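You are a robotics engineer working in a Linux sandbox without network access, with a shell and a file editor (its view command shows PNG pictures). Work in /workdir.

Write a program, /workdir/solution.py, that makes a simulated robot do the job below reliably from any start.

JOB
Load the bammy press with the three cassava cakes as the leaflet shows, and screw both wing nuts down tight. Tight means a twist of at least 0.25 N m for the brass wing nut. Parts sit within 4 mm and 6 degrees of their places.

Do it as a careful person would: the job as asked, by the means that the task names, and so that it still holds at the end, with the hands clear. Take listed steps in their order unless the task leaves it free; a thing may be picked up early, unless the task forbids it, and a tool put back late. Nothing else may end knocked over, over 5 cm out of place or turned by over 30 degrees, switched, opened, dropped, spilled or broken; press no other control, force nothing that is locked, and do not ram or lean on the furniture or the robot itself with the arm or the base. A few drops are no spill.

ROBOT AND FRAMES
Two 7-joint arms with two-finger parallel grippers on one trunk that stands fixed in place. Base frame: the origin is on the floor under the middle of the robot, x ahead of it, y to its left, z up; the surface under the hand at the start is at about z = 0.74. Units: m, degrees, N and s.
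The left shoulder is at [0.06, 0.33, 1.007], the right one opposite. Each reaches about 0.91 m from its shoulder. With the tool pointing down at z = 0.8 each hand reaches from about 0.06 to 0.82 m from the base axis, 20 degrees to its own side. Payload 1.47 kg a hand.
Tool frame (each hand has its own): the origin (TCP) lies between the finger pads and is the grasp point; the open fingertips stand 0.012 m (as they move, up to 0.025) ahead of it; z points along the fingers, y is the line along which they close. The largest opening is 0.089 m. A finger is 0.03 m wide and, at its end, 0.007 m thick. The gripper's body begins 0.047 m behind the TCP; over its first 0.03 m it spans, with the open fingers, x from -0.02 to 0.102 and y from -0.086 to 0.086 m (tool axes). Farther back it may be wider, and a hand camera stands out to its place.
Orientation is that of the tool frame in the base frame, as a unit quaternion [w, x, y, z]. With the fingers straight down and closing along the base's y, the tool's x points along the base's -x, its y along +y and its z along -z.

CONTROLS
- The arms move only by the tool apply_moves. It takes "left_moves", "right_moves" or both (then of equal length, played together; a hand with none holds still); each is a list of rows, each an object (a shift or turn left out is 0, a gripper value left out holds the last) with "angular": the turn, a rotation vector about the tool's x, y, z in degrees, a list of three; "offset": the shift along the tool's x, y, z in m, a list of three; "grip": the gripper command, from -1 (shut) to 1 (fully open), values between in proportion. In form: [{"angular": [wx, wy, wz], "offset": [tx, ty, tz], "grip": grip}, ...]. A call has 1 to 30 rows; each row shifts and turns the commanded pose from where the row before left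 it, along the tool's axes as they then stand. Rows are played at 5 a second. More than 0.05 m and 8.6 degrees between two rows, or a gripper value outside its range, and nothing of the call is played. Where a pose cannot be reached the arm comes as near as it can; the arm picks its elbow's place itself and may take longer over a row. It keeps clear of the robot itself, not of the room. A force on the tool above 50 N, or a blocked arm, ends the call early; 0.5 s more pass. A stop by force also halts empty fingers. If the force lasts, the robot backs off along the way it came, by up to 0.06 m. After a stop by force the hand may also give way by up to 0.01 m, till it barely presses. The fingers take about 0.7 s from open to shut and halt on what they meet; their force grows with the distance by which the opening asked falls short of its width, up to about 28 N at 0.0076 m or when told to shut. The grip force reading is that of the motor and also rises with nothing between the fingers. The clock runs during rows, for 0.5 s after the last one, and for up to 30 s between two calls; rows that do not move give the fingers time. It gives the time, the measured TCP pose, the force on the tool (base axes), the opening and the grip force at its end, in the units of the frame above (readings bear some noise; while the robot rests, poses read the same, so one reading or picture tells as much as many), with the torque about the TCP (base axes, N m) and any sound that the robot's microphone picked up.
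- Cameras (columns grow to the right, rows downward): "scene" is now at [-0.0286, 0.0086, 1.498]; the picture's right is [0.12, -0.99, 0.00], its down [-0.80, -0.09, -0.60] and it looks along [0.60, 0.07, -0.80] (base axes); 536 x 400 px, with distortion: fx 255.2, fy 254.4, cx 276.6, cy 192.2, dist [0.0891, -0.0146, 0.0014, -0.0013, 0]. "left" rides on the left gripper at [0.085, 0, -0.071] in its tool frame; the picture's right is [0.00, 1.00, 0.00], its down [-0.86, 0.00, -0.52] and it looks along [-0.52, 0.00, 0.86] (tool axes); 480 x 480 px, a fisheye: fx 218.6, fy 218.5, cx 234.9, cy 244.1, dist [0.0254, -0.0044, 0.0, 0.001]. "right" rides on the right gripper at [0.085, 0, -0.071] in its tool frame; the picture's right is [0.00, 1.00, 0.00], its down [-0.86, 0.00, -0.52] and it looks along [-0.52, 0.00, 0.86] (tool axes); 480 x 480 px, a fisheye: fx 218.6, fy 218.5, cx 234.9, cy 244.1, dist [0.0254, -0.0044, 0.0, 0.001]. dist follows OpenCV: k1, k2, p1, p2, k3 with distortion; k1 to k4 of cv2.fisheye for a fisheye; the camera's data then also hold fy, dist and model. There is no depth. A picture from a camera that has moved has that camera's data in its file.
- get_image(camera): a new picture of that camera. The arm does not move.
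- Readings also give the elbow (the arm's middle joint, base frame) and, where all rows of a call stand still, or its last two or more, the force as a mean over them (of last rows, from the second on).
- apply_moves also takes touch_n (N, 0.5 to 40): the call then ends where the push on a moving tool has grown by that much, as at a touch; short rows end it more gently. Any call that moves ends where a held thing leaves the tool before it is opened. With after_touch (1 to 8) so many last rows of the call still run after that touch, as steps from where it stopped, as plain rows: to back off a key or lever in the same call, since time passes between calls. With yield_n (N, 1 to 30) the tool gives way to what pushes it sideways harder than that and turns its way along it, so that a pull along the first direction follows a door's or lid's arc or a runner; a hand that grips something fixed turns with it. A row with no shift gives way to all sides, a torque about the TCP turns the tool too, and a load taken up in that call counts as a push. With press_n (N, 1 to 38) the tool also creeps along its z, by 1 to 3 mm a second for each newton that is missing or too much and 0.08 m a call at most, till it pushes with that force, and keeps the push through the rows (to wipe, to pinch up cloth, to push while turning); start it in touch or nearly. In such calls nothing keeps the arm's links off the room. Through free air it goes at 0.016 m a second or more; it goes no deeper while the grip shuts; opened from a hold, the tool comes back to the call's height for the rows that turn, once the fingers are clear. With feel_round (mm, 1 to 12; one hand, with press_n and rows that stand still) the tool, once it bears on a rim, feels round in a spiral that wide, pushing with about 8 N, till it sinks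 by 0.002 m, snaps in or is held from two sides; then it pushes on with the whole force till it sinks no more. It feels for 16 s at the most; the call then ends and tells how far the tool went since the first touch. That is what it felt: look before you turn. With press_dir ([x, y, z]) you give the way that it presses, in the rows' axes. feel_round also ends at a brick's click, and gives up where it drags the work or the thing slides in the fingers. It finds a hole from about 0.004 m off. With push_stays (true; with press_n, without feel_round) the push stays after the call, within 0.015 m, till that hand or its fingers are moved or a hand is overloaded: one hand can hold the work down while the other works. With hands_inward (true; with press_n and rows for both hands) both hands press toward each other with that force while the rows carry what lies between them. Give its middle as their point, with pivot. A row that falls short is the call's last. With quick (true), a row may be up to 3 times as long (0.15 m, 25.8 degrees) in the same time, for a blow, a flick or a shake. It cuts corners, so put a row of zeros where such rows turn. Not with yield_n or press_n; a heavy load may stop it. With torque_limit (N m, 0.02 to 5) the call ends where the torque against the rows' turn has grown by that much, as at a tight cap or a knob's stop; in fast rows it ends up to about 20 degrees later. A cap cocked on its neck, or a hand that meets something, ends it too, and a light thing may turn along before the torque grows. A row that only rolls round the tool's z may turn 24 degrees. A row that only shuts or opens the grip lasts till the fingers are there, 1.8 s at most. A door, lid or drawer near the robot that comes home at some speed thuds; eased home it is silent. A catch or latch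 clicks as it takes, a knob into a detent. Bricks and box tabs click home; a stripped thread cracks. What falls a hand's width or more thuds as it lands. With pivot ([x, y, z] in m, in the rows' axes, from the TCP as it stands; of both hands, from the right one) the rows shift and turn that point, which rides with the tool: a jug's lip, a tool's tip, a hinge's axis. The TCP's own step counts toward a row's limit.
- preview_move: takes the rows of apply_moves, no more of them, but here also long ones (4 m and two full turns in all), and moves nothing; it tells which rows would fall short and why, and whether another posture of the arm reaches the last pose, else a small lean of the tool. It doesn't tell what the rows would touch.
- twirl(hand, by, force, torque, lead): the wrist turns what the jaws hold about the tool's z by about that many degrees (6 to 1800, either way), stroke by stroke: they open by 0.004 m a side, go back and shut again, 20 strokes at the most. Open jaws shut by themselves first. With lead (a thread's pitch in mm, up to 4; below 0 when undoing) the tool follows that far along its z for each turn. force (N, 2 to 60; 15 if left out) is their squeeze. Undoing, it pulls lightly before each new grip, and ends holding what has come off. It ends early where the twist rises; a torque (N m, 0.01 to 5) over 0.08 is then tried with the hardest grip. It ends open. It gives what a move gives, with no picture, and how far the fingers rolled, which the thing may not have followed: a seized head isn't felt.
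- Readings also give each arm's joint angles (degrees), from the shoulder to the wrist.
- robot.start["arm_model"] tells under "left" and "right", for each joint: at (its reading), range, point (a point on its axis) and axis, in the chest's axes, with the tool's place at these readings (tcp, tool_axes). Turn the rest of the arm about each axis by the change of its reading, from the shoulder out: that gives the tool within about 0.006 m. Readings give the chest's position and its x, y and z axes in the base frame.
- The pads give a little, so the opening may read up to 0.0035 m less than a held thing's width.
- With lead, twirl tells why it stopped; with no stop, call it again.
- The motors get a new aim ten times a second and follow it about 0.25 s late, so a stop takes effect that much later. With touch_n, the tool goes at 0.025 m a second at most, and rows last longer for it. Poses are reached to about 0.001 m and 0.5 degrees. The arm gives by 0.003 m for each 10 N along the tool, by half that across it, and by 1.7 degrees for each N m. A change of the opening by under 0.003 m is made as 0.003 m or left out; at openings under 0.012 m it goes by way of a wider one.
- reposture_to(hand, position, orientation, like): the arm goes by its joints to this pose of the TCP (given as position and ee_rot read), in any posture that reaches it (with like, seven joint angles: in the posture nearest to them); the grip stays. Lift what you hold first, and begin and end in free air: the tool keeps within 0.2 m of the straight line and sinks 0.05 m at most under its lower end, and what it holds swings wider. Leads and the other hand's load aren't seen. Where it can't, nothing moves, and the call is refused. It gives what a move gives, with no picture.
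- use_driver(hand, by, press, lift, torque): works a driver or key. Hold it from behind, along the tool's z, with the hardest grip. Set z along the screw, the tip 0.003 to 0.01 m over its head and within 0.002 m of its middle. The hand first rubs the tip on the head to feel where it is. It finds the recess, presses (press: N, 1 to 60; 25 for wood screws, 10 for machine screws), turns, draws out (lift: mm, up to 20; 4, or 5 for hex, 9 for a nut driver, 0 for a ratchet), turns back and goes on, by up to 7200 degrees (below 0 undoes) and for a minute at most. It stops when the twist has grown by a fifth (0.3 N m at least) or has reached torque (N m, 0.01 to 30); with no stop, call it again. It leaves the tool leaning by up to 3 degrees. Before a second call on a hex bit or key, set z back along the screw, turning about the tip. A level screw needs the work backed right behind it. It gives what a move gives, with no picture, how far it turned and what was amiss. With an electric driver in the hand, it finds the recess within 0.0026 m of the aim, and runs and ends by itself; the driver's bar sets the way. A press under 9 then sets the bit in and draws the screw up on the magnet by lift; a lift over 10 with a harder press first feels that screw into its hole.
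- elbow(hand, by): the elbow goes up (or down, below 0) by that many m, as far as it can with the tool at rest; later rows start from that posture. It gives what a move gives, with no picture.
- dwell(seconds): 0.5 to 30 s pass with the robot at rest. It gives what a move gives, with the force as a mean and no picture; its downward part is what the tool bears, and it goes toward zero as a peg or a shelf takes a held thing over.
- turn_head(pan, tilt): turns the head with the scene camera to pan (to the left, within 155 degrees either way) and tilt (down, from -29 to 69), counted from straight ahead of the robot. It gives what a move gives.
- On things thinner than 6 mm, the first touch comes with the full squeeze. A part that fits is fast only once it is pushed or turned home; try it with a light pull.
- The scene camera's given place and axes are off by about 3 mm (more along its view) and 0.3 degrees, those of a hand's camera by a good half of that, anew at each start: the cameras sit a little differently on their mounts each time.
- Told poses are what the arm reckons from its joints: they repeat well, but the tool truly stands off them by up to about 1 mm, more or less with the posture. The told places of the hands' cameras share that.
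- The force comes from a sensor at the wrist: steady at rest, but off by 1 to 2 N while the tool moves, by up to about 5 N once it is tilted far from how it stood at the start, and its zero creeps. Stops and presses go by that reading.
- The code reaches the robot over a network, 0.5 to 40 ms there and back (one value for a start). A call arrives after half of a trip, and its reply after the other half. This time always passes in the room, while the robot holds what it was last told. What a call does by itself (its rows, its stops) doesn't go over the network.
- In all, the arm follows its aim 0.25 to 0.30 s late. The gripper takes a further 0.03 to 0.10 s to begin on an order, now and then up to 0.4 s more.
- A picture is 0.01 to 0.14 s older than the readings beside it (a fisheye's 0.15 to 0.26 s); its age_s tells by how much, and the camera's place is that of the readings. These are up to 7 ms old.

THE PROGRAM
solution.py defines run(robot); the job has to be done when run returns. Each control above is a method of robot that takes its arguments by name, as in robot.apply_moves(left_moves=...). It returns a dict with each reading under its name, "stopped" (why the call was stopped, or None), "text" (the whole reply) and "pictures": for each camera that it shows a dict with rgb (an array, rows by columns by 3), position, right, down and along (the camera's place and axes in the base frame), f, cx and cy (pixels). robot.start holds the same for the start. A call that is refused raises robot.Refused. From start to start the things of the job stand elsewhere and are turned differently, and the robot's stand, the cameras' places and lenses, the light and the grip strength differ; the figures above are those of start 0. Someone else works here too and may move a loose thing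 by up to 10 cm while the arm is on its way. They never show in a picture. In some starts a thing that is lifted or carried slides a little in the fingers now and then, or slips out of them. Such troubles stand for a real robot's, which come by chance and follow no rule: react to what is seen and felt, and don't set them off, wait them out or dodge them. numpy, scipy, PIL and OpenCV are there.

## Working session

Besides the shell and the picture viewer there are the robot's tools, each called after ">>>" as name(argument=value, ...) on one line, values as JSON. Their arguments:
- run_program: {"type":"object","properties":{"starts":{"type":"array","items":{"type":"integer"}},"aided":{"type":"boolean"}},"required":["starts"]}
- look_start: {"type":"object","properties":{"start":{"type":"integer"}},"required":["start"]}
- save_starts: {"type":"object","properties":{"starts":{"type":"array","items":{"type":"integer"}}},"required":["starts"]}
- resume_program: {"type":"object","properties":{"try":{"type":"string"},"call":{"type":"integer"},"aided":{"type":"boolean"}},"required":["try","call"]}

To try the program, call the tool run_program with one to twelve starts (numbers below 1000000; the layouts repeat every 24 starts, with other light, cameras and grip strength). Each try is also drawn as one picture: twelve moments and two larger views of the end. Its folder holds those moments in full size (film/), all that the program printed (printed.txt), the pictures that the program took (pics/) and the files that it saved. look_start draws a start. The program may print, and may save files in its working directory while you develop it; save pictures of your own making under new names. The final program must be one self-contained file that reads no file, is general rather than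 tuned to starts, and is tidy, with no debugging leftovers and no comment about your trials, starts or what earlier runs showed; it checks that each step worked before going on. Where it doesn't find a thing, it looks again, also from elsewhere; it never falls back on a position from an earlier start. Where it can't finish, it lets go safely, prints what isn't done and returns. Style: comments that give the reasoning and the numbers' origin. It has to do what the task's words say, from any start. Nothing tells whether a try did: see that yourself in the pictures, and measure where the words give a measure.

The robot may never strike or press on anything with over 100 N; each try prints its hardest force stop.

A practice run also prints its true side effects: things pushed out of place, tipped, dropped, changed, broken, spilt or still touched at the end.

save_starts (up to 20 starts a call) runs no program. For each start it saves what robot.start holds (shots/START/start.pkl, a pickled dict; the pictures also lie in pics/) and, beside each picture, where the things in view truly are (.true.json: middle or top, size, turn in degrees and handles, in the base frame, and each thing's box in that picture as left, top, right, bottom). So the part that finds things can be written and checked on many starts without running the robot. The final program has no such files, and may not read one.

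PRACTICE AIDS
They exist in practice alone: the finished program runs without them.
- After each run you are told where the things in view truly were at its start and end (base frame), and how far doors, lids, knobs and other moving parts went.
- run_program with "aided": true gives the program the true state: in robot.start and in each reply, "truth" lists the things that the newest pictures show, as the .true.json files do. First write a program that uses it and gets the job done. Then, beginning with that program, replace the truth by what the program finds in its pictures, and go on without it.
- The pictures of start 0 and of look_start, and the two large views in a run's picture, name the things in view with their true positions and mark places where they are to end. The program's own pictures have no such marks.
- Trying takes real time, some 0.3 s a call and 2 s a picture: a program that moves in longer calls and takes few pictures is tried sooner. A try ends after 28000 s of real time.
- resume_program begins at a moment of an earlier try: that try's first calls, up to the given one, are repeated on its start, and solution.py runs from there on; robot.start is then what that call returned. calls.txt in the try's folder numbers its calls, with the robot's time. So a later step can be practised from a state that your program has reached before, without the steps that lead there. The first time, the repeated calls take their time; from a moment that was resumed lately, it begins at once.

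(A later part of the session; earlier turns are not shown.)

```bash
cd /workdir; cat src/g_job.py
```

```text
# ---------------------------------------------------------------- the job

# The leaflet's order. For each kind: the height of its places over the table, and where they lie along the press (mm).
SEATS, STUDS = (76, 0, -76), (148, -148)
STACK = {PAN: (30, [0]), RING: (34, SEATS), CAKE: (34, SEATS), PLUNGER: (56, SEATS), BAR: (102, [0]), NUT: (132, STUDS)}
CLEAR = 0.97    # a height of the TCP well above the studs
# How a part can shift in the hand: along the pads, across them and down, then turns about these.
SAGGING, SWINGING = (0.1 * MM, 1 * MM, 4 * MM, 1e-4, 1e-4, 1e-4), (2 * MM, 1 * MM, 4 * MM, 1, 8, 1)
# Where to try a part that is stopped on its way in: steps of the play that the parts have, so that no gap is missed.
ROUND_ABOUT = [0 * UP] + [spot for radius, count in ((1.6, 6), (3.2, 10)) for spot, _ in circles([0 * UP], radius * MM, count)]
LEAD, TRAVEL = 1.25 * MM, 8 * MM                 # the thread's pitch, and a nut's way from its start to the bar
TIGHT = 0.42                                     # N m: the 0.25 asked for, the thread's drag and a margin


class Job:
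    def __init__(self, robot):
        self.arms = [Arm(robot, "right"), Arm(robot, "left")]
        self.world = self.press = None
        self.vacant = []                       # the places still to be filled, in order, each as the part that belongs there
        self.turned = collections.Counter()    # degrees that the nut of each place has been run down
        self.arm = None                        # the one that is not parked
        self.part = None                       # the thing being dealt with
        self.load = None                       # and how it sits in the hand, once it is taken
        self.sides = itertools.cycle([(-70, 70), (-115, 35), (-35, 115)])    # rolls from which to look at a spot

    # ---- getting about

    def rise(self):
        """Draw the hand in and up to where it can swing freely. Near a straight wrist it is best not turned meanwhile."""
        arm = self.arm
        if arm.pose[2, 3] < CLEAR - 15 * MM or arm.pose[0, 3] > 0.68:
            goal = frame(arm.within(arm.pose, 0.6, CLEAR)[:3, 3], arm.pose[:3, :3])
            try:
                arm.go(*(Planner(self.world, None).route(arm, arm.drawn_in(goal)) if self.world else [goal]))
            except Trouble:
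                if arm.pose[2, 3] < CLEAR - 40 * MM:
                    raise

    def park(self):
        if self.arm:
            self.rise()
            self.arm.repose(self.arm.stance(0.36, 0.5 * self.arm.sign, 1.0))
            self.arm = None

    def visit(self, arm, goal):
        """Bring the empty hand to a pose from above, with the other arm out of the way."""
        if self.arm is not arm:
            self.park()
        self.arm = arm
        self.rise()
        arm.repose(arm.within(goal, 0.6, CLEAR))
        arm.go(*Planner(self.world, None).route(arm, goal), goal)

    def carry_to(self, planner, tool):
        self.arm.go(*planner.route(self.arm, tool, self.load.held), speed=0.15)

    # ---- looking

    def survey(self):
        """Find everything on the table, and each camera's true place on its hand."""
        # Each hand's camera sees its half of the table from four stations; for the far side the hand leans out.
        tour = (0.36, 0.5, 1.0, 0), (0.72, 0.53, 0.96, 25), (0.72, 0.18, 0.96, 25), (0.42, 0.17, 1.0, 0)
        stations = {arm: [arm.stance(x, y * arm.sign, z, 0, tilt) for x, y, z, tilt in tour] for arm in self.arms}
        for arm in self.arms:
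            arm.repose(stations[arm][0])
        views = {}
        for arm in self.arms:
            self.park()
            self.arm, views[arm] = arm, []
            for station in stations[arm]:
                arm.go(station)
                views[arm].append(arm.look())
        everything = [view for arm in self.arms for view in views[arm]]
        self.world = World(everything)
        self.world.discover(everything, PRESS, 0.25)    # the cameras do not agree well as yet
        self.search(PRESS)
        if not self.world.of(PRESS):
            raise Trouble("the press is nowhere to be seen")
        self.press = self.world.of(PRESS)[0]
        for arm in reversed(self.arms):
            everything += self.calibrate(arm, views[arm])
        for shape in COUNT:
            self.world.discover(everything, shape)
        dbg_world(self.world)  # dev
        for shape in COUNT:
            self.search(shape)
        self.vacant = [Thing(shape, self.press.pose @ shift(x * MM, 0, height * MM))
                       for shape, (height, spots) in STACK.items() for x in spots]

    def calibrate(self, arm, earlier):
        """Look at the press with the hand turned four ways: the mount's error turns with it and so stands out."""
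        centre = arm.within(self.press.pose, 0.62, 0.93)[:3, 3]
        aside = np.cross(UP, unit((centre - arm.shoulder) * (1, 1, 0)))
        views = []
        for k, roll in enumerate((-135, -45, 45, 135)):
            station = arm.stance(*(centre + aside * 0.07 * (-1) ** k), roll)
            if k:
                arm.go(station)
            else:
                self.visit(arm, station)
            views.append(arm.look())
        near = [view for view in earlier if apart(view.pose, self.press.pose) < 0.33]
        fit = Fit(views + near, PRESS, self.press.pose, SLIDING, WIDE_SEARCH + (2,), mount=np.zeros(6))
        dbg('calibrated', arm.side, '%.2f' % fit.score, fit.pose[:2, 3] * 1e3, '%.2f' % heading(fit.pose), fit.mount[:3] * 1e3, fit.mount[3:])  # dev
        if fit.score < 0.4:
            raise Trouble("the press is not seen well enough")
        arm.mount = fit.mount
        for view in earlier:
            view.remount(arm.mount)
        if arm.side == "left":
            # The left arm says where the press is; its x is to point to the robot's left.
            self.press.pose = fit.pose @ turn(z=180 * (fit.pose[1, 0] < 0))
        else:
            arm.correct(self.press.pose @ inverse(fit.pose), earlier + views)
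        return views

    def align(self, view):
        """The arm's reckoning is off by a millimetre or two that change with its posture: put it right by the press."""
        others = self.world.bodies(self.press, self.press.pose)
        fit = Fit([view], PRESS, self.press.pose, (2 * MM, 2 * MM, 1e-6, 1e-4, 1e-4, 0.3), others=others)
        spot = carry(inverse(self.press.pose), self.arm.pose[:3, 3])
        dbg('   align %.2f %d' % (fit.score, fit.count), (carry(self.press.pose, spot) - carry(fit.pose, spot))[:2] * 1e3)  # dev
        if fit.count > 50 and fit.score > 0.7:
            self.arm.correct(shift(*(carry(self.press.pose, spot) - carry(fit.pose, spot))), [view])

    def nearest_arm(self, pose):
        return min(self.arms, key=lambda arm: np.linalg.norm(arm.shoulder - pose[:3, 3]) - 0.1 * (arm is self.arm))

    def look_round(self, arm, pose):
        """Two pictures of a spot from opposite sides, other ones each time."""
        views = []
        for roll in next(self.sides):
            self.visit(arm, arm.stance(*arm.within(pose, 0.66, 0.93)[:3, 3], roll))
            views.append(arm.look())
        return views

    def search(self, shape, near=None):
        """Look about, nearest to a pose first, till all things of a kind are known."""
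        spots = [(arm, arm.stance(x, y * arm.sign, 0.94, 0, 25 * (x > 0.6))) for arm in self.arms
                 for x in (0.33, 0.52, 0.72) for y in (0.08, 0.3, 0.52)]
        if near is not None:
            spots.sort(key=lambda spot: apart(spot[1], near))
        tried = []
        for arm, station in spots:
            if self.world.complete(shape):
                return
            dbg('searching', shape.name, station[:3, 3])  # dev
            self.visit(arm, station)
            view = arm.look()
            self.world.review(view)
            stray = None if shape.long or self.world.complete(shape) else self.world.stray(view, shape)
            if stray is not None and all(apart(stray, other) > 30 * MM for other in tried):
                tried.append(stray)
                self.world.track_down(self.look_round(self.nearest_arm(stray), stray), Thing(shape, stray), 40 * MM)

    # ---- taking and setting down

    def examine(self, views):
        """Measure the part with one more picture, which also shows whether anything has been moved."""
        views.append(self.arm.look())
        self.world.review(views[-1], self.part)
        if self.part not in self.world.things:
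            raise Trouble(f"the {self.part.shape.name} is not where it was")
        score = self.world.measure(self.part, views)  # dev
        dbg_thing('measured %.2f' % score, self.part, views[-1])  # dev
        #+self.world.measure(self.part, views)

    def approach(self, hold):
        """Come close over the part, looking from afar and from near. Returns the grasp as it is then."""
        arm, part = hold.arm, self.part
        # Seen face on, a tilt hardly shows.
        views = self.look_round(arm, part.pose) if lean(part.pose) > 1 else []
        self.visit(arm, hold.tool @ shift(z=-HIGH))
        self.examine(views)
        planner, planned = Planner(self.world, part), copy.copy(part)
        hold = planner.hold(arm, part.pose, True) or planner.hold(arm, part.pose, False)
        if hold:
            high = hold.tool @ shift(z=-HIGH)
            arm.open_to(hold.opening)
            arm.go(*planner.route(arm, high), high, hold.tool @ shift(z=-HOVER), speed=0.15)
            self.examine(views)
        if not hold or np.linalg.norm(part.middle - planned.middle) > 6 * MM or abs(lean(part.pose) - lean(planned.pose)) > 10:
            self.part = None    # it is untouched, and now better known
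            raise Trouble(f"the {part.shape.name} lies otherwise than was thought")
        spin = 0 if part.shape.round or lean(part.pose) > 1 else wrap(heading(part.pose) - heading(planned.pose), 180)
        change = shift(*part.middle) @ turn(z=spin) @ shift(*-planned.middle)
        hold.tool, part.pose = change @ hold.tool, change @ planned.pose
        arm.go(hold.tool @ shift(z=-HOVER), speed=0.05)
        return hold

    def take(self, hold):
        """Grasp the part, lift it a little and see how it sits in the hand."""
        hold = self.approach(hold)
        arm, shape = hold.arm, self.part.shape
        short = arm.feel(hold.tool, 5, 4 * MM)
        dbg_arm('down', arm, hold.tool)  # dev
        if short > 2.5 * MM or not self.shut(hold.grip):
            self.world.failed.append(hold.tool)
            arm.open_to(hold.opening)
            raise Trouble(f"the fingers did not get round the {shape.name}")
        dbg_arm('shut', arm, hold.tool)  # dev
        # The pads centre the part and turn it their way; along them it stays where it stood.
        x, _, z = (inverse(arm.pose) @ hold.tool)[:3, 3]
        held = shift(x, 0, z) @ inverse(hold.tool) @ self.part.pose
        held = held @ turn(z=shape.round * (bearing(held[1, :2]) - 90))
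        self.load = Load(hold, held, held)
        arm.go(arm.drawn_in(shift(z=25 * MM) @ arm.pose), speed=0.06)
        if not self.gauge(arm.look()):
            raise Trouble(f"the {shape.name} did not come up with the hand")

    def shut(self, grip):
        """Shut the fingers on the part. Returns whether they hold it."""
        if not grip.asked:
            self.arm.open_to(0)
            return grip.holds(self.arm)
        # A soft part that is met fast bounces between the pads: close in by short steps and let it settle.
        for opening in np.linspace(grip.width + 2, grip.asked, 4):
            self.arm.open_to(opening * MM)
            dbg_arm('closing', self.arm)  # dev
        for _ in range(4):
            self.arm.rest(1)
            if grip.holds(self.arm) and abs(self.arm.opening / MM - grip.asked) < 1.5:
                break
        return grip.holds(self.arm)

    def gauge(self, view):
        """Measure how the load sits between the pads. Returns whether it is there at all."""
        arm, load = self.arm, self.load
        believed = arm.pose @ load.held
        # One picture cannot tell how far off the part is, but it only slides straight down, or swings between the pads.
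        axes = np.array([np.cross(arm.pose[:3, 1], UP), arm.pose[:3, 1], UP]).T
        ways = [(0, 0, SAGGING), (0.15, 0, SWINGING)] + [(0.15, sag * MM, SAGGING) for sag in (7, 14, 21)]
        fits = [(Fit([view], self.part.shape.held, shift(z=-sag) @ believed, spread, WIDE_SEARCH, axes=axes, slop=2), doubt)
                for doubt, sag, spread in ways]
        fit = max(fits, key=lambda entry: entry[0].score - entry[1])[0]
        dbg_held(self.part, load, inverse(arm.pose) @ fit.pose, fit, view, arm)  # dev
        there = load.hold.grip.holds(arm)
        risen = (fit.pose - arm.pose @ load.taken)[2, 3]    # if so, the fit has caught lines of something behind it
        if there and fit.score > 0.6 and risen < 2.5 * MM:
            load.held = inverse(arm.pose) @ fit.pose
        self.part.pose = arm.pose @ load.held
        return there

    def let_go(self):
        """Open the fingers just clear of the load and draw back."""
        arm, load, self.load = self.arm, self.load, None
        self.part.pose = arm.pose @ load.held
        arm.open_to((load.hold.grip.width + 10) * MM)
        arm.go(arm.drawn_in(shift(z=HOVER) @ arm.pose), speed=0.1)

    def set_down(self):
        """Put the load on a free spot of the table from which it can be taken squarely when its turn comes."""
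        arm, part, load = self.arm, self.part, self.load
        place = next(place.pose for place in self.vacant if place.shape is part.shape)
        planner = Planner(self.world_for(part.shape), part)
        takers = [taker for taker in self.arms if planner.seating(taker, place) is not None] or self.arms
        tool = planner.staging(arm, load.hold.grip, load.held, takers, place)
        if tool is None:
            raise Trouble(f"there is no free spot for the {part.shape.name}")
        self.carry_to(Planner(self.world, part), tool)
        arm.feel(shift(z=-3 * MM) @ tool, 2.5, 2 * MM)
        dbg_arm('set down', arm, tool)  # dev
        self.let_go()
        part.pose = standing(*part.middle[:2], TABLE, heading(part.pose))

    def drag(self):
        """Draw a part that the fingers cannot get round into the open, with their shut tips on top of it."""
        plan = Planner(self.world, self.part).dragging(self.arms)
        if plan:
            arm, tool, _ = plan
            self.visit(arm, shift(z=HIGH) @ tool)
            self.examine([])
            plan = Planner(self.world, self.part).dragging([arm])
        if plan:
            arm, tool, way = plan
            arm.open_to(0)
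            self.visit(arm, shift(z=15 * MM) @ tool)
            arm.feel(shift(z=-4 * MM) @ tool, 2, 2 * MM)
            dbg_arm('on top', arm, tool)  # dev
            self.world.failed.append(tool)    # should the part stay where it is, the next try goes otherwise
            # 4 N gives the rubber its grip, and does not dent a cake. Tips that sink have slid off.
            down, floor = (-UP @ arm.pose[:3, :3]).tolist(), arm.pose[2, 3] - 6 * MM
            for _ in range(4):
                if arm.pose[2, 3] > floor:
                    stage = arm.steps(arm.pose, shift(*way / 4) @ arm.pose, 4 * MM, 3)
                    arm.follow([arm.pose] * 4 + stage, press_n=4, press_dir=down)
                    dbg_arm('dragged', arm, shift(*way) @ tool)  # dev
                    self.part.pose = shift(*way / 4) @ self.part.pose

    # ---- fitting parts to the press

    def insert(self, place):
        """Put the load into its place, trying round about if it is stopped. Returns whether it went in."""
        arm, part, load = self.arm, self.part, self.load
        planner = Planner(self.world, part)
        # Right over the press, the bar's edges cannot be told from the plank's; so they are looked at from beside it.
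        lookout = shift(-0.12, 0, 0.025) if part.shape is BAR else np.eye(4)
        for offset in ROUND_ABOUT:
            tool = planner.seating(arm, place.pose, load.held)
            if tool is None:
                return False
            self.carry_to(planner, lookout @ tool)
            view = arm.look()
            if not self.gauge(view):
                raise Trouble(f"the {part.shape.name} has slipped out")
            self.align(view)
            tool = planner.seating(arm, place.pose, load.held)
            if tool is None:
                return False
            aim = shift(*offset) @ tool
            over = shift(z=planner.relief(12).lift(carry(aim @ load.held, part.shape.skin)) + 5 * MM) @ aim
            arm.go(*planner.route(arm, aim, load.held), over, speed=0.1, rest=2)
            dbg_arm('over', arm, over)  # dev
            if self.lower(aim):
                return True
            arm.go(shift(z=over[2, 3] - arm.pose[2, 3] + 15 * MM) @ arm.pose, speed=0.05)
        return False

    def lower(self, aim):
        """Feel the load down to the aim. Returns whether it got there."""
        arm, shape, grip = self.arm, self.part.shape, self.load.hold.grip
        arm.feel(shift(z=-grip.beyond * MM) @ aim, 3, 2 * MM)
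        dbg_arm('lowered', arm, aim)  # dev
        if shape is NUT:
            # A light push and a short turn start the thread; only a nut that has caught it stands a pull.
            arm.play([{}] * 3 + [{"angular": [0, 0, 20]}] * 3, press_n=3)
            dbg_arm('pressed', arm, aim)  # dev
            low = arm.pose
            arm.feel(shift(z=10 * MM) @ low, 4, 1 * MM)
            dbg_arm('pulled', arm, aim)  # dev
            return arm.pose[2, 3] - low[2, 3] < 5 * MM
        if shape in (PAN, RING) and grip.shy * MM < arm.pose[2, 3] - aim[2, 3] < 8 * MM:
            arm.play([{}] * 4, press_n=5)    # one that only rubs on an edge slides in under a light push
            dbg_arm('pressed', arm, aim)  # dev
        return arm.pose[2, 3] - aim[2, 3] < grip.shy * MM

    def sits(self, place, views):
        """Whether the pictures show the part level in that place; if so, it is noted as done."""
        part = self.part
        others = self.world.bodies(part, place.pose)
        fit = Fit(views, part.shape.seated, place.pose, SLIDING, others=others)
        free = Fit(views, part.shape.seated, fit.pose, FREE, others=others)
        dbg('   seated? %.2f off' % fit.score, (inverse(place.pose) @ fit.pose)[:3, 3] * 1e3, '%.1f' % wrap(heading(fit.pose) - heading(place.pose), 180), 'free %.2f' % free.score, (inverse(place.pose) @ free.pose)[:3, 3] * 1e3, 'lean %.1f' % lean(free.pose))  # dev
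        # The task allows 4 mm and 6 degrees; a ring caught on its collar stands 3 mm high and leans by just that.
        propped = free.score > fit.score + 0.15 and (lean(free.pose) > 4.5 or free.pose[2, 3] > place.pose[2, 3] + 2 * MM)
        if fit.score < 0.45 or apart(fit.pose, place.pose) > 4 * MM or propped:
            return False
        self.settle(place, fit.pose)
        dbg_thing('seated', part, views[-1])  # dev
        return True

    def settle(self, place, pose):
        """Note the part as done. What goes into a pan or a ring has to go by where that really lies."""
        self.part.pose, self.part.fixed = pose, True
        if self.part not in self.world.things:
            self.world.things.append(self.part)
        self.vacant.remove(place)
        for later in self.vacant:
            if place.shape in (PAN, RING) and later.shape in (RING, CAKE, PLUNGER) and place.covers(later.pose):
                later.pose = pose @ inverse(place.pose) @ later.pose

    def screw(self, place):
        """Run the nut between the fingers down its stud in half turns, and tighten it."""
        arm, grip, self.load = self.arm, GRIPS[NUT][0], None
        x, y, top = place.pose[:3, 3] + UP * (grip.tips[0] * MM + fingertip(grip.width * MM))
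        for _ in range(24):
            roll = arm.roll(arm.pose)
            rows = [{"angular": [0, 0, 20], "offset": [0, 0, LEAD * 20 / 360]}] * max(1, round((roll + 90) / 20))
            push = {} if self.turned[place] else {"press_n": 4}    # it starts the thread
            stopped = arm.play(rows, torque_limit=0.14, **push)
            dbg_arm('stroke %d' % _, arm, arm.stance(x, y, top, arm.roll(arm.pose)))  # dev
            tight = stopped and self.tighten()
            self.turned[place] += roll - arm.roll(arm.pose)
            down = min(LEAD * self.turned[place] / 360, TRAVEL)
            arm.open_to(56 * MM)    # clear of the wings
            if tight:
                arm.go(arm.drawn_in(shift(z=HOVER) @ arm.pose), speed=0.1)
                if down < 0.7 * TRAVEL:
                    raise Trouble("the nut binds before it is down on the bar")
                self.settle(place, standing(x, y, place.pose[2, 3] - TRAVEL, heading(arm.pose)))
                return
            # Half a turn back, the pads stand to the wings as they did; it is more if they have slipped up against them.
            roll, back = arm.roll(arm.pose), 200 if stopped else 180
            arm.play([{"angular": [0, 0, -back / 9]}] * 9)
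            arm.go(arm.stance(x, y, top - down, roll + back))
            arm.open_to(0)
            if arm.opening < 12 * MM:    # only the stud
                arm.open_to(56 * MM)
                break
        raise Trouble("the nut does not run down its stud")

    def tighten(self):
        """Turn on by small steps as far as the wrist goes. Returns whether the nut stood against the twist wanted.

        The pads first slip round the hub, for up to 55 degrees, till they bear on the wings.
        """
        for _ in range(int(self.arm.roll(self.arm.pose) + Arm.ROLL_LIMIT) // 2):
            self.arm.play([{"angular": [0, 0, 2]}, {}, {}])
            dbg_arm('tighten', self.arm)  # dev
            if self.arm.torque[2] > TIGHT:
                return True
        return False

    def resume_screwing(self, place):
        """Take hold of a nut that already sits on its stud, and screw it down."""
        planner = Planner(self.world, self.part)
        for arm in self.arms:
            tool = planner.seating(arm, place.pose)
            if tool is not None:
                self.visit(arm, shift(z=HOVER) @ tool)
                self.align(arm.look())
                arm.open_to(56 * MM)
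                arm.feel(shift(z=-min(LEAD * self.turned[place] / 360, TRAVEL)) @ tool, 5, 4 * MM)
                arm.open_to(0)
                self.screw(place)
                return

    # ---- going on after trouble

    def recover(self):
        """Keep the load if it is still in the hand; else free the hand and find the part again."""
        arm, part = self.arm, self.part
        if self.load:
            if self.gauge(arm.look()):
                return
            width, self.load = self.load.hold.grip.width, None
            arm.open_to((width + 10) * MM)
        if arm and arm.pose[2, 3] < CLEAR - HOVER:
            arm.go(arm.drawn_in(arm.pose @ shift(z=-HOVER)), speed=0.1)
        if not part.fixed:
            if part in self.world.things:
                self.world.things.remove(part)
            if not self.world.complete(part.shape):
                self.find(part)
            if not self.world.complete(part.shape):
                raise Trouble(f"the {part.shape.name} is not found")    # it might lie in the way of whatever came next
        self.part = None

    def find(self, part):
        """Look for a part from two sides where it was last: on the table, in the press, then in any attitude; then all over."""
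        shape, near = part.shape, part.pose
        views = self.look_round(self.nearest_arm(near), near)
        self.world.discover(views, shape)
        places = [place for place in self.vacant if place.shape is shape is self.vacant[0].shape]
        if self.world.complete(shape) or shape is not NUT and any(self.sits(place, views) for place in places):
            return
        if self.world.track_down(views, part, 60 * MM) and shape is NUT:
            for place in places:
                if apart(part.pose, place.pose) < 4 * MM and part.middle[2] > place.pose[2, 3] - TRAVEL:
                    self.resume_screwing(place)
        self.search(shape, near)

    # ---- the order of things

    def world_for(self, shape):
        """The world as it will be when a kind's turn comes."""
        return self.world.supposing(itertools.takewhile(lambda place: place.shape is not shape, self.vacant))

    def next_part(self, place):
        """The part to take next for a place, and how. That may be one that first has to be moved aside."""
        world, wanted = self.world, self.world.loose(place.shape)
        parts = [thing for thing in world.things if thing.shape in STACK and not thing.fixed]
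        # A part that lies close to the press is moved before the growing stack walls it in.
        walled_in = [thing for thing in parts if thing not in wanted and apart(thing.pose, self.press.pose) < 0.25
                     and not choose(self.world_for(thing.shape), self.arms, [thing])]
        choice = choose(world, self.arms, walled_in) or choose(world, self.arms, wanted, place.pose)
        if not choice:
            in_the_way = [thing for thing in parts if thing not in wanted and choose(world.supposing(without=thing), self.arms, wanted)]
            choice = choose(world, self.arms, in_the_way)
        if choice:
            return choice
        if wanted:
            self.part = wanted[0]    # it may also have been seen wrongly; either way it is then looked for afresh
            self.drag()
        else:
            self.search(place.shape)
        raise Trouble(f"no {place.shape.name} can be taken")

    def advance(self, place):
        """Take a part, and put it either into the place or down where it is easier to take."""
        if not self.load:
            self.part, hold = self.next_part(place)
            dbg('==', self.part.shape.name, self.part.pose[:3, 3], hold.arm.side, 'square' * hold.square, 'lean %.0f cost %.1f' % (lean(hold.tool), hold.cost), hold.arm.reply['t'])  # dev
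            self.take(hold)
        if not (self.part.shape is place.shape and self.load.hold.square and self.insert(place)):
            self.set_down()
        elif place.shape is NUT:
            self.screw(place)
        else:
            self.let_go()
            view = self.arm.look()
            self.align(view)
            if not self.sits(place, [view]):
                raise Trouble(f"the {place.shape.name} is not seen to sit in its place")
        self.part = None

    def fill(self, place):
        """Get a part into a place, however often it is moved or lost on the way."""
        for _ in range(12):
            try:
                if self.part:
                    self.recover()
                if place not in self.vacant:
                    return
                self.advance(place)
            except Trouble as trouble:
                dbg('!! TROUBLE', trouble)  # dev
                print(f"Trying again: {trouble}.")
        if place in self.vacant:
            raise Trouble(f"no {place.shape.name} could be put in its place")

    def stand_down(self):
        """Put down what is still in the hand, and take the arm out of the way."""
        if self.load:
            try:
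                self.set_down()
            except Trouble:
                self.arm.feel(shift(z=TABLE - self.arm.pose[2, 3]) @ self.arm.pose, 2.5, 4 * MM)
                if self.load:
                    self.let_go()
        self.park()


def run(robot):
    job = Job(robot)
    try:
        job.survey()
        for place in list(job.vacant):
            job.fill(place)
        print("The press is loaded and both wing nuts are tight.")
    except (Trouble, robot.Refused) as trouble:
        left = ", ".join(place.shape.name for place in job.vacant) or "everything"
        print(f"Not finished, as {trouble}. Still to be put in: {left}.")
    try:
        job.stand_down()
    except (Trouble, robot.Refused) as trouble:
        print(f"The arm could not be parked: {trouble}.")
```

```bash
cd /workdir; cat > dev/t18.py <<'EOF'
import glob,numpy as np
names=['base','s1','s2','dwell','rise','high','low','direct','rows']; A=[];b=[];meta=[]
for d in sorted(glob.glob('runs/030_*')):
    L=[l.split() for l in open(d+'/debug.txt') if l.startswith('TRIAL')]
    for i,l in enumerate(L):
        name,w0=l[1],float(l[10]); k=names.index(name)
        r=np.zeros(18); r[k]=-1; r[9+k]+=1
        if i%18: r[9+pk]-=1; y=w0-pw
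        else: y=w0-49.6
        A.append(r); b.append(y); pk,pw=k,w0; meta.append((name,int(l[4]),l[13:l.index('|')]))
A=np.array(A); b=np.array(b); A=np.delete(A,9,1)
x=np.linalg.lstsq(A,b,rcond=None)[0]; res=b-A@x; cov=np.linalg.inv(A.T@A)*res.var()
bias=np.r_[0,x[9:]]
for k,n in enumerate(names): print('%-7s growth %.2f +- %.2f bias %.2f'%(n,x[k],cov[k,k]**.5,bias[k]))
g=-(b-A[:,9:]@x[9:])
for n in names:
    print(n,' '.join('%.1f%s'%(v,'!'*m[1]) for v,m in zip(g,meta) if m[0]==n))
# by which step stops
import collections
S=collections.defaultdict(list)
for v,m in zip(g,meta):
    if m[0] not in('direct',): S[''.join('!' if s.endswith('!') else '.' for s in m[2])].append(v)
for k,v in sorted(S.items()): print(k,len(v),'%.2f'%np.mean(v))
EOF
python dev/t18.py; grep -h "TRIAL direct" runs/030_*/debug.txt
```

```text
base    growth 0.60 +- 0.62 bias 0.00
s1      growth 0.13 +- 0.70 bias -1.33
s2      growth 0.41 +- 0.72 bias -1.29
dwell   growth 0.64 +- 0.70 bias -0.53
rise    growth 1.17 +- 0.72 bias -0.14
high    growth 1.87 +- 0.75 bias 0.17
low     growth 0.67 +- 0.68 bias 0.40
direct  growth -0.63 +- 0.73 bias -1.72
rows    growth 0.39 +- 0.72 bias -0.09
base -1.6 -0.2 3.9!! 0.8! 3.1! 2.5!! 1.7!! -0.0!! -0.4 -0.3 2.7! 0.5 -4.2 0.5 1.0!! -2.0 -1.3 3.2!! 0.8 0.6!! -3.5 2.8! 0.6 1.4! 1.0!! 1.7!!
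s1 -0.2 0.1 0.5 -1.9 0.7 -1.7 0.9! 10.3! -1.3! -0.8! -1.4! -0.0 -2.5 -0.0!! -1.2! 0.6! -1.4 1.1!! -0.0 -0.9 0.5 0.8 0.8!! -0.1! 0.7! 0.4!
s2 0.3! 0.2! -1.0 1.5! -0.7 1.8! -0.3! 2.1! -1.5! 0.1 1.3! 2.8 -0.6 3.2! -0.8 1.6! -0.4 -0.6! -0.1! 1.0! 3.1 -0.5! -1.1! -0.8 -1.6! 1.2!
dwell -0.9! 1.9!! -1.4! 0.6! 0.3 -1.7 2.5!! -6.5!! 1.0! 1.1! 2.0! -0.4! 2.6!! 0.9! 1.6! -0.0!! 3.7!!! 0.7!! 0.7! 2.0! 1.7! 1.0! 1.0! 0.3! 2.0!! 0.5!
rise 2.4! 1.6!! 2.3!! -1.1! -0.0!! 0.7! -0.1!! -2.0! 0.5! 2.6! -7.5!! 11.0! 4.0!! 2.4!! 2.7!! 0.6 3.3!! -0.1 0.1 3.8! 1.1!! 1.4!! -0.3 1.5!! -0.0 -0.2!!
high 0.2 2.6!! 4.0! 2.4!! 0.3 2.4! -5.9! 8.8! 3.6 -0.8! 10.7! 0.3 4.3! 0.2! 1.8! 6.3!! -2.3 0.6! 0.8 3.1 -0.8 2.7!! -0.1 0.5!! 1.6!! 1.9!!
low 0.0! -1.4 -0.2! 1.7 -0.1! 3.6 2.7! -10.0! 5.3! 0.4 -1.1 -0.4 0.5!! 1.8! 0.3 -2.7! 4.3!! 2.7! 0.2 -0.2 3.5! -1.5! 3.8! 0.5!! 4.1!! -1.0!
direct -1.1 1.0! -1.7 0.2 -0.1 -1.6 7.3 -0.0! -0.4! -1.2 -1.8 -0.6 1.0 -1.1! -2.2 -1.2 -1.6 -2.0 -1.2 -2.1 -0.6 -1.6 -0.7 -0.5! -1.4 -1.1
rows 0.8! 3.2!! 1.4!! 0.2! -0.1 -0.1! -1.2 1.6!! -2.0 2.5!! 3.2!! -9.1!! 2.8! -0.4!! 4.2!!! -0.0!! 2.3!! -1.3!! 2.0!! -0.9 -0.3 -1.5 0.9! 1.1!! 1.4!! -0.8!
.!!! 2 3.95
.!!. 2 0.26
.!.! 3 2.50
.!.. 5 -0.93
..!! 51 1.18
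..!. 22 0.46
...! 58 1.48
.... 65 -0.22
TRIAL direct left stops 0 off -0.0 dent 1.4 w0 49.6 Fz 2.7 52.6/0.1 45.1/3.2 | 43.7/3.6 43.7/3.4 43.7/3.5 43.7/2.5
TRIAL direct left stops 1 off -0.8 dent 1.4 w0 46.9 Fz 0.9 52.2/0.0 46.5/1.9! | 42.8/2.7 42.8/2.4 42.8/2.0 42.8/2.1
TRIAL direct right stops 0 off 0.9 dent 2.2 w0 47.3 Fz 2.9 52.2/0.0 44.2/3.3 | 42.0/2.9 42.0/3.1 42.0/2.2 42.0/3.2
TRIAL direct right stops 0 off 0.4 dent 12.0 w0 35.8 Fz 0.0 52.3/0.1 43.5/2.8 | 31.5/2.2 31.5/2.3 31.5/2.3 31.5/2.3
TRIAL direct right stops 0 off 0.1 dent 0.0 w0 48.1 Fz 0.2 52.1/0.1 44.8/1.7 | 44.8/1.6 44.8/1.9 44.8/1.8 44.8/1.5
TRIAL direct right stops 0 off -1.7 dent 7.8 w0 42.8 Fz 1.7 52.3/0.2 45.3/3.5 | 37.5/3.0 37.5/2.7 37.5/3.1 37.5/2.7
TRIAL direct left stops 0 off 0.4 dent 2.1 w0 45.5 Fz 2.5 52.0/0.1 43.9/3.4 | 41.8/1.9 41.8/2.2 41.5/2.0 41.8/1.8
TRIAL direct left stops 1 off -0.9 dent 7.4 w0 40.3 Fz -0.1 52.4/0.1 46.5/0.8! | 37.2/1.7 37.2/1.5 37.2/2.0 37.2/1.5
TRIAL direct right stops 1 off 0.4 dent 5.3 w0 44.0 Fz 0.5 52.6/0.0 44.4/3.6! | 39.1/2.3 39.1/2.7 39.1/2.5 39.1/2.6
TRIAL direct right stops 0 off -0.7 dent 7.4 w0 41.6 Fz 1.0 52.3/0.0 45.0/4.0 | 36.7/2.5 36.7/2.4 36.7/2.3 36.7/3.1
TRIAL direct right stops 0 off 1.8 dent 2.5 w0 47.0 Fz 0.4 52.1/0.1 45.3/9.6 | 43.2/3.6 42.8/2.2 42.8/2.2 42.8/2.2
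TRIAL direct right stops 0 off 0.3 dent 8.8 w0 40.8 Fz 1.5 51.6/0.0 45.2/3.1 | 36.0/2.0 36.0/2.2 36.0/2.7 36.0/2.7
TRIAL direct right stops 0 off -0.5 dent 6.5 w0 40.3 Fz 0.5 51.6/0.1 44.4/1.7 | 37.9/1.1 37.9/1.1 37.9/1.7 37.9/1.0
TRIAL direct right stops 1 off -0.3 dent 12.0 w0 35.2 Fz -0.2 52.4/0.0 45.6/3.8! | 32.4/0.5 32.4/1.3 32.4/1.9 32.4/1.3
TRIAL direct left stops 0 off -0.9 dent 9.2 w0 40.5 Fz 1.6 51.5/0.0 44.9/2.6 | 35.7/2.7 35.7/2.5 35.7/2.8 35.7/2.3
TRIAL direct left stops 0 off -0.7 dent 10.6 w0 38.1 Fz 0.4 51.7/0.1 44.5/3.4 | 33.9/2.9 33.9/2.1 33.9/2.1 33.9/2.4
TRIAL direct right stops 0 off -1.0 dent 7.1 w0 42.3 Fz 2.7 51.8/0.0 45.2/2.3 | 38.1/2.5 38.1/2.3 38.1/2.5 38.1/1.9
TRIAL direct right stops 0 off -0.2 dent 9.3 w0 40.0 Fz 0.3 52.2/0.0 43.8/8.2 | 35.1/3.4 34.8/2.8 34.8/2.7 34.8/2.7
TRIAL direct left stops 0 off -0.7 dent 0.0 w0 49.0 Fz 1.2 52.4/0.2 44.4/3.9 | 44.4/3.7 44.0/2.9 44.0/2.5 44.0/2.6
TRIAL direct left stops 0 off -0.1 dent 7.1 w0 42.8 Fz 0.8 52.3/0.5 49.5/0.1 | 37.6/3.2 37.6/2.6 37.6/3.1 37.6/2.6
TRIAL direct right stops 0 off 0.3 dent 4.7 w0 43.7 Fz 1.5 52.3/0.0 44.3/2.7 | 39.6/2.1 39.6/2.3 39.6/1.6 39.6/2.6
TRIAL direct right stops 0 off -0.9 dent 9.5 w0 39.6 Fz 1.0 52.3/0.0 44.7/4.1 | 34.8/1.8 34.8/2.4 34.8/3.0 34.8/2.2
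TRIAL direct right stops 0 off 0.4 dent 4.0 w0 46.9 Fz 2.0 52.0/0.1 45.2/3.0 | 41.2/3.7 41.2/2.9 41.2/3.3 41.2/2.9
TRIAL direct right stops 1 off -0.7 dent 6.0 w0 42.2 Fz -0.1 52.1/0.1 44.8/4.5! | 37.9/2.8 37.9/2.4 37.9/2.6 37.9/1.9
TRIAL direct right stops 0 off 0.6 dent 5.3 w0 43.6 Fz 0.1 52.1/0.1 44.9/2.7 | 39.6/2.1 39.6/2.1 39.6/2.1 39.6/2.2
TRIAL direct right stops 0 off -0.2 dent 9.8 w0 40.3 Fz 0.9 51.8/0.0 45.4/3.6 | 35.1/2.6 35.1/2.8 35.1/2.6 35.1/2.8
```

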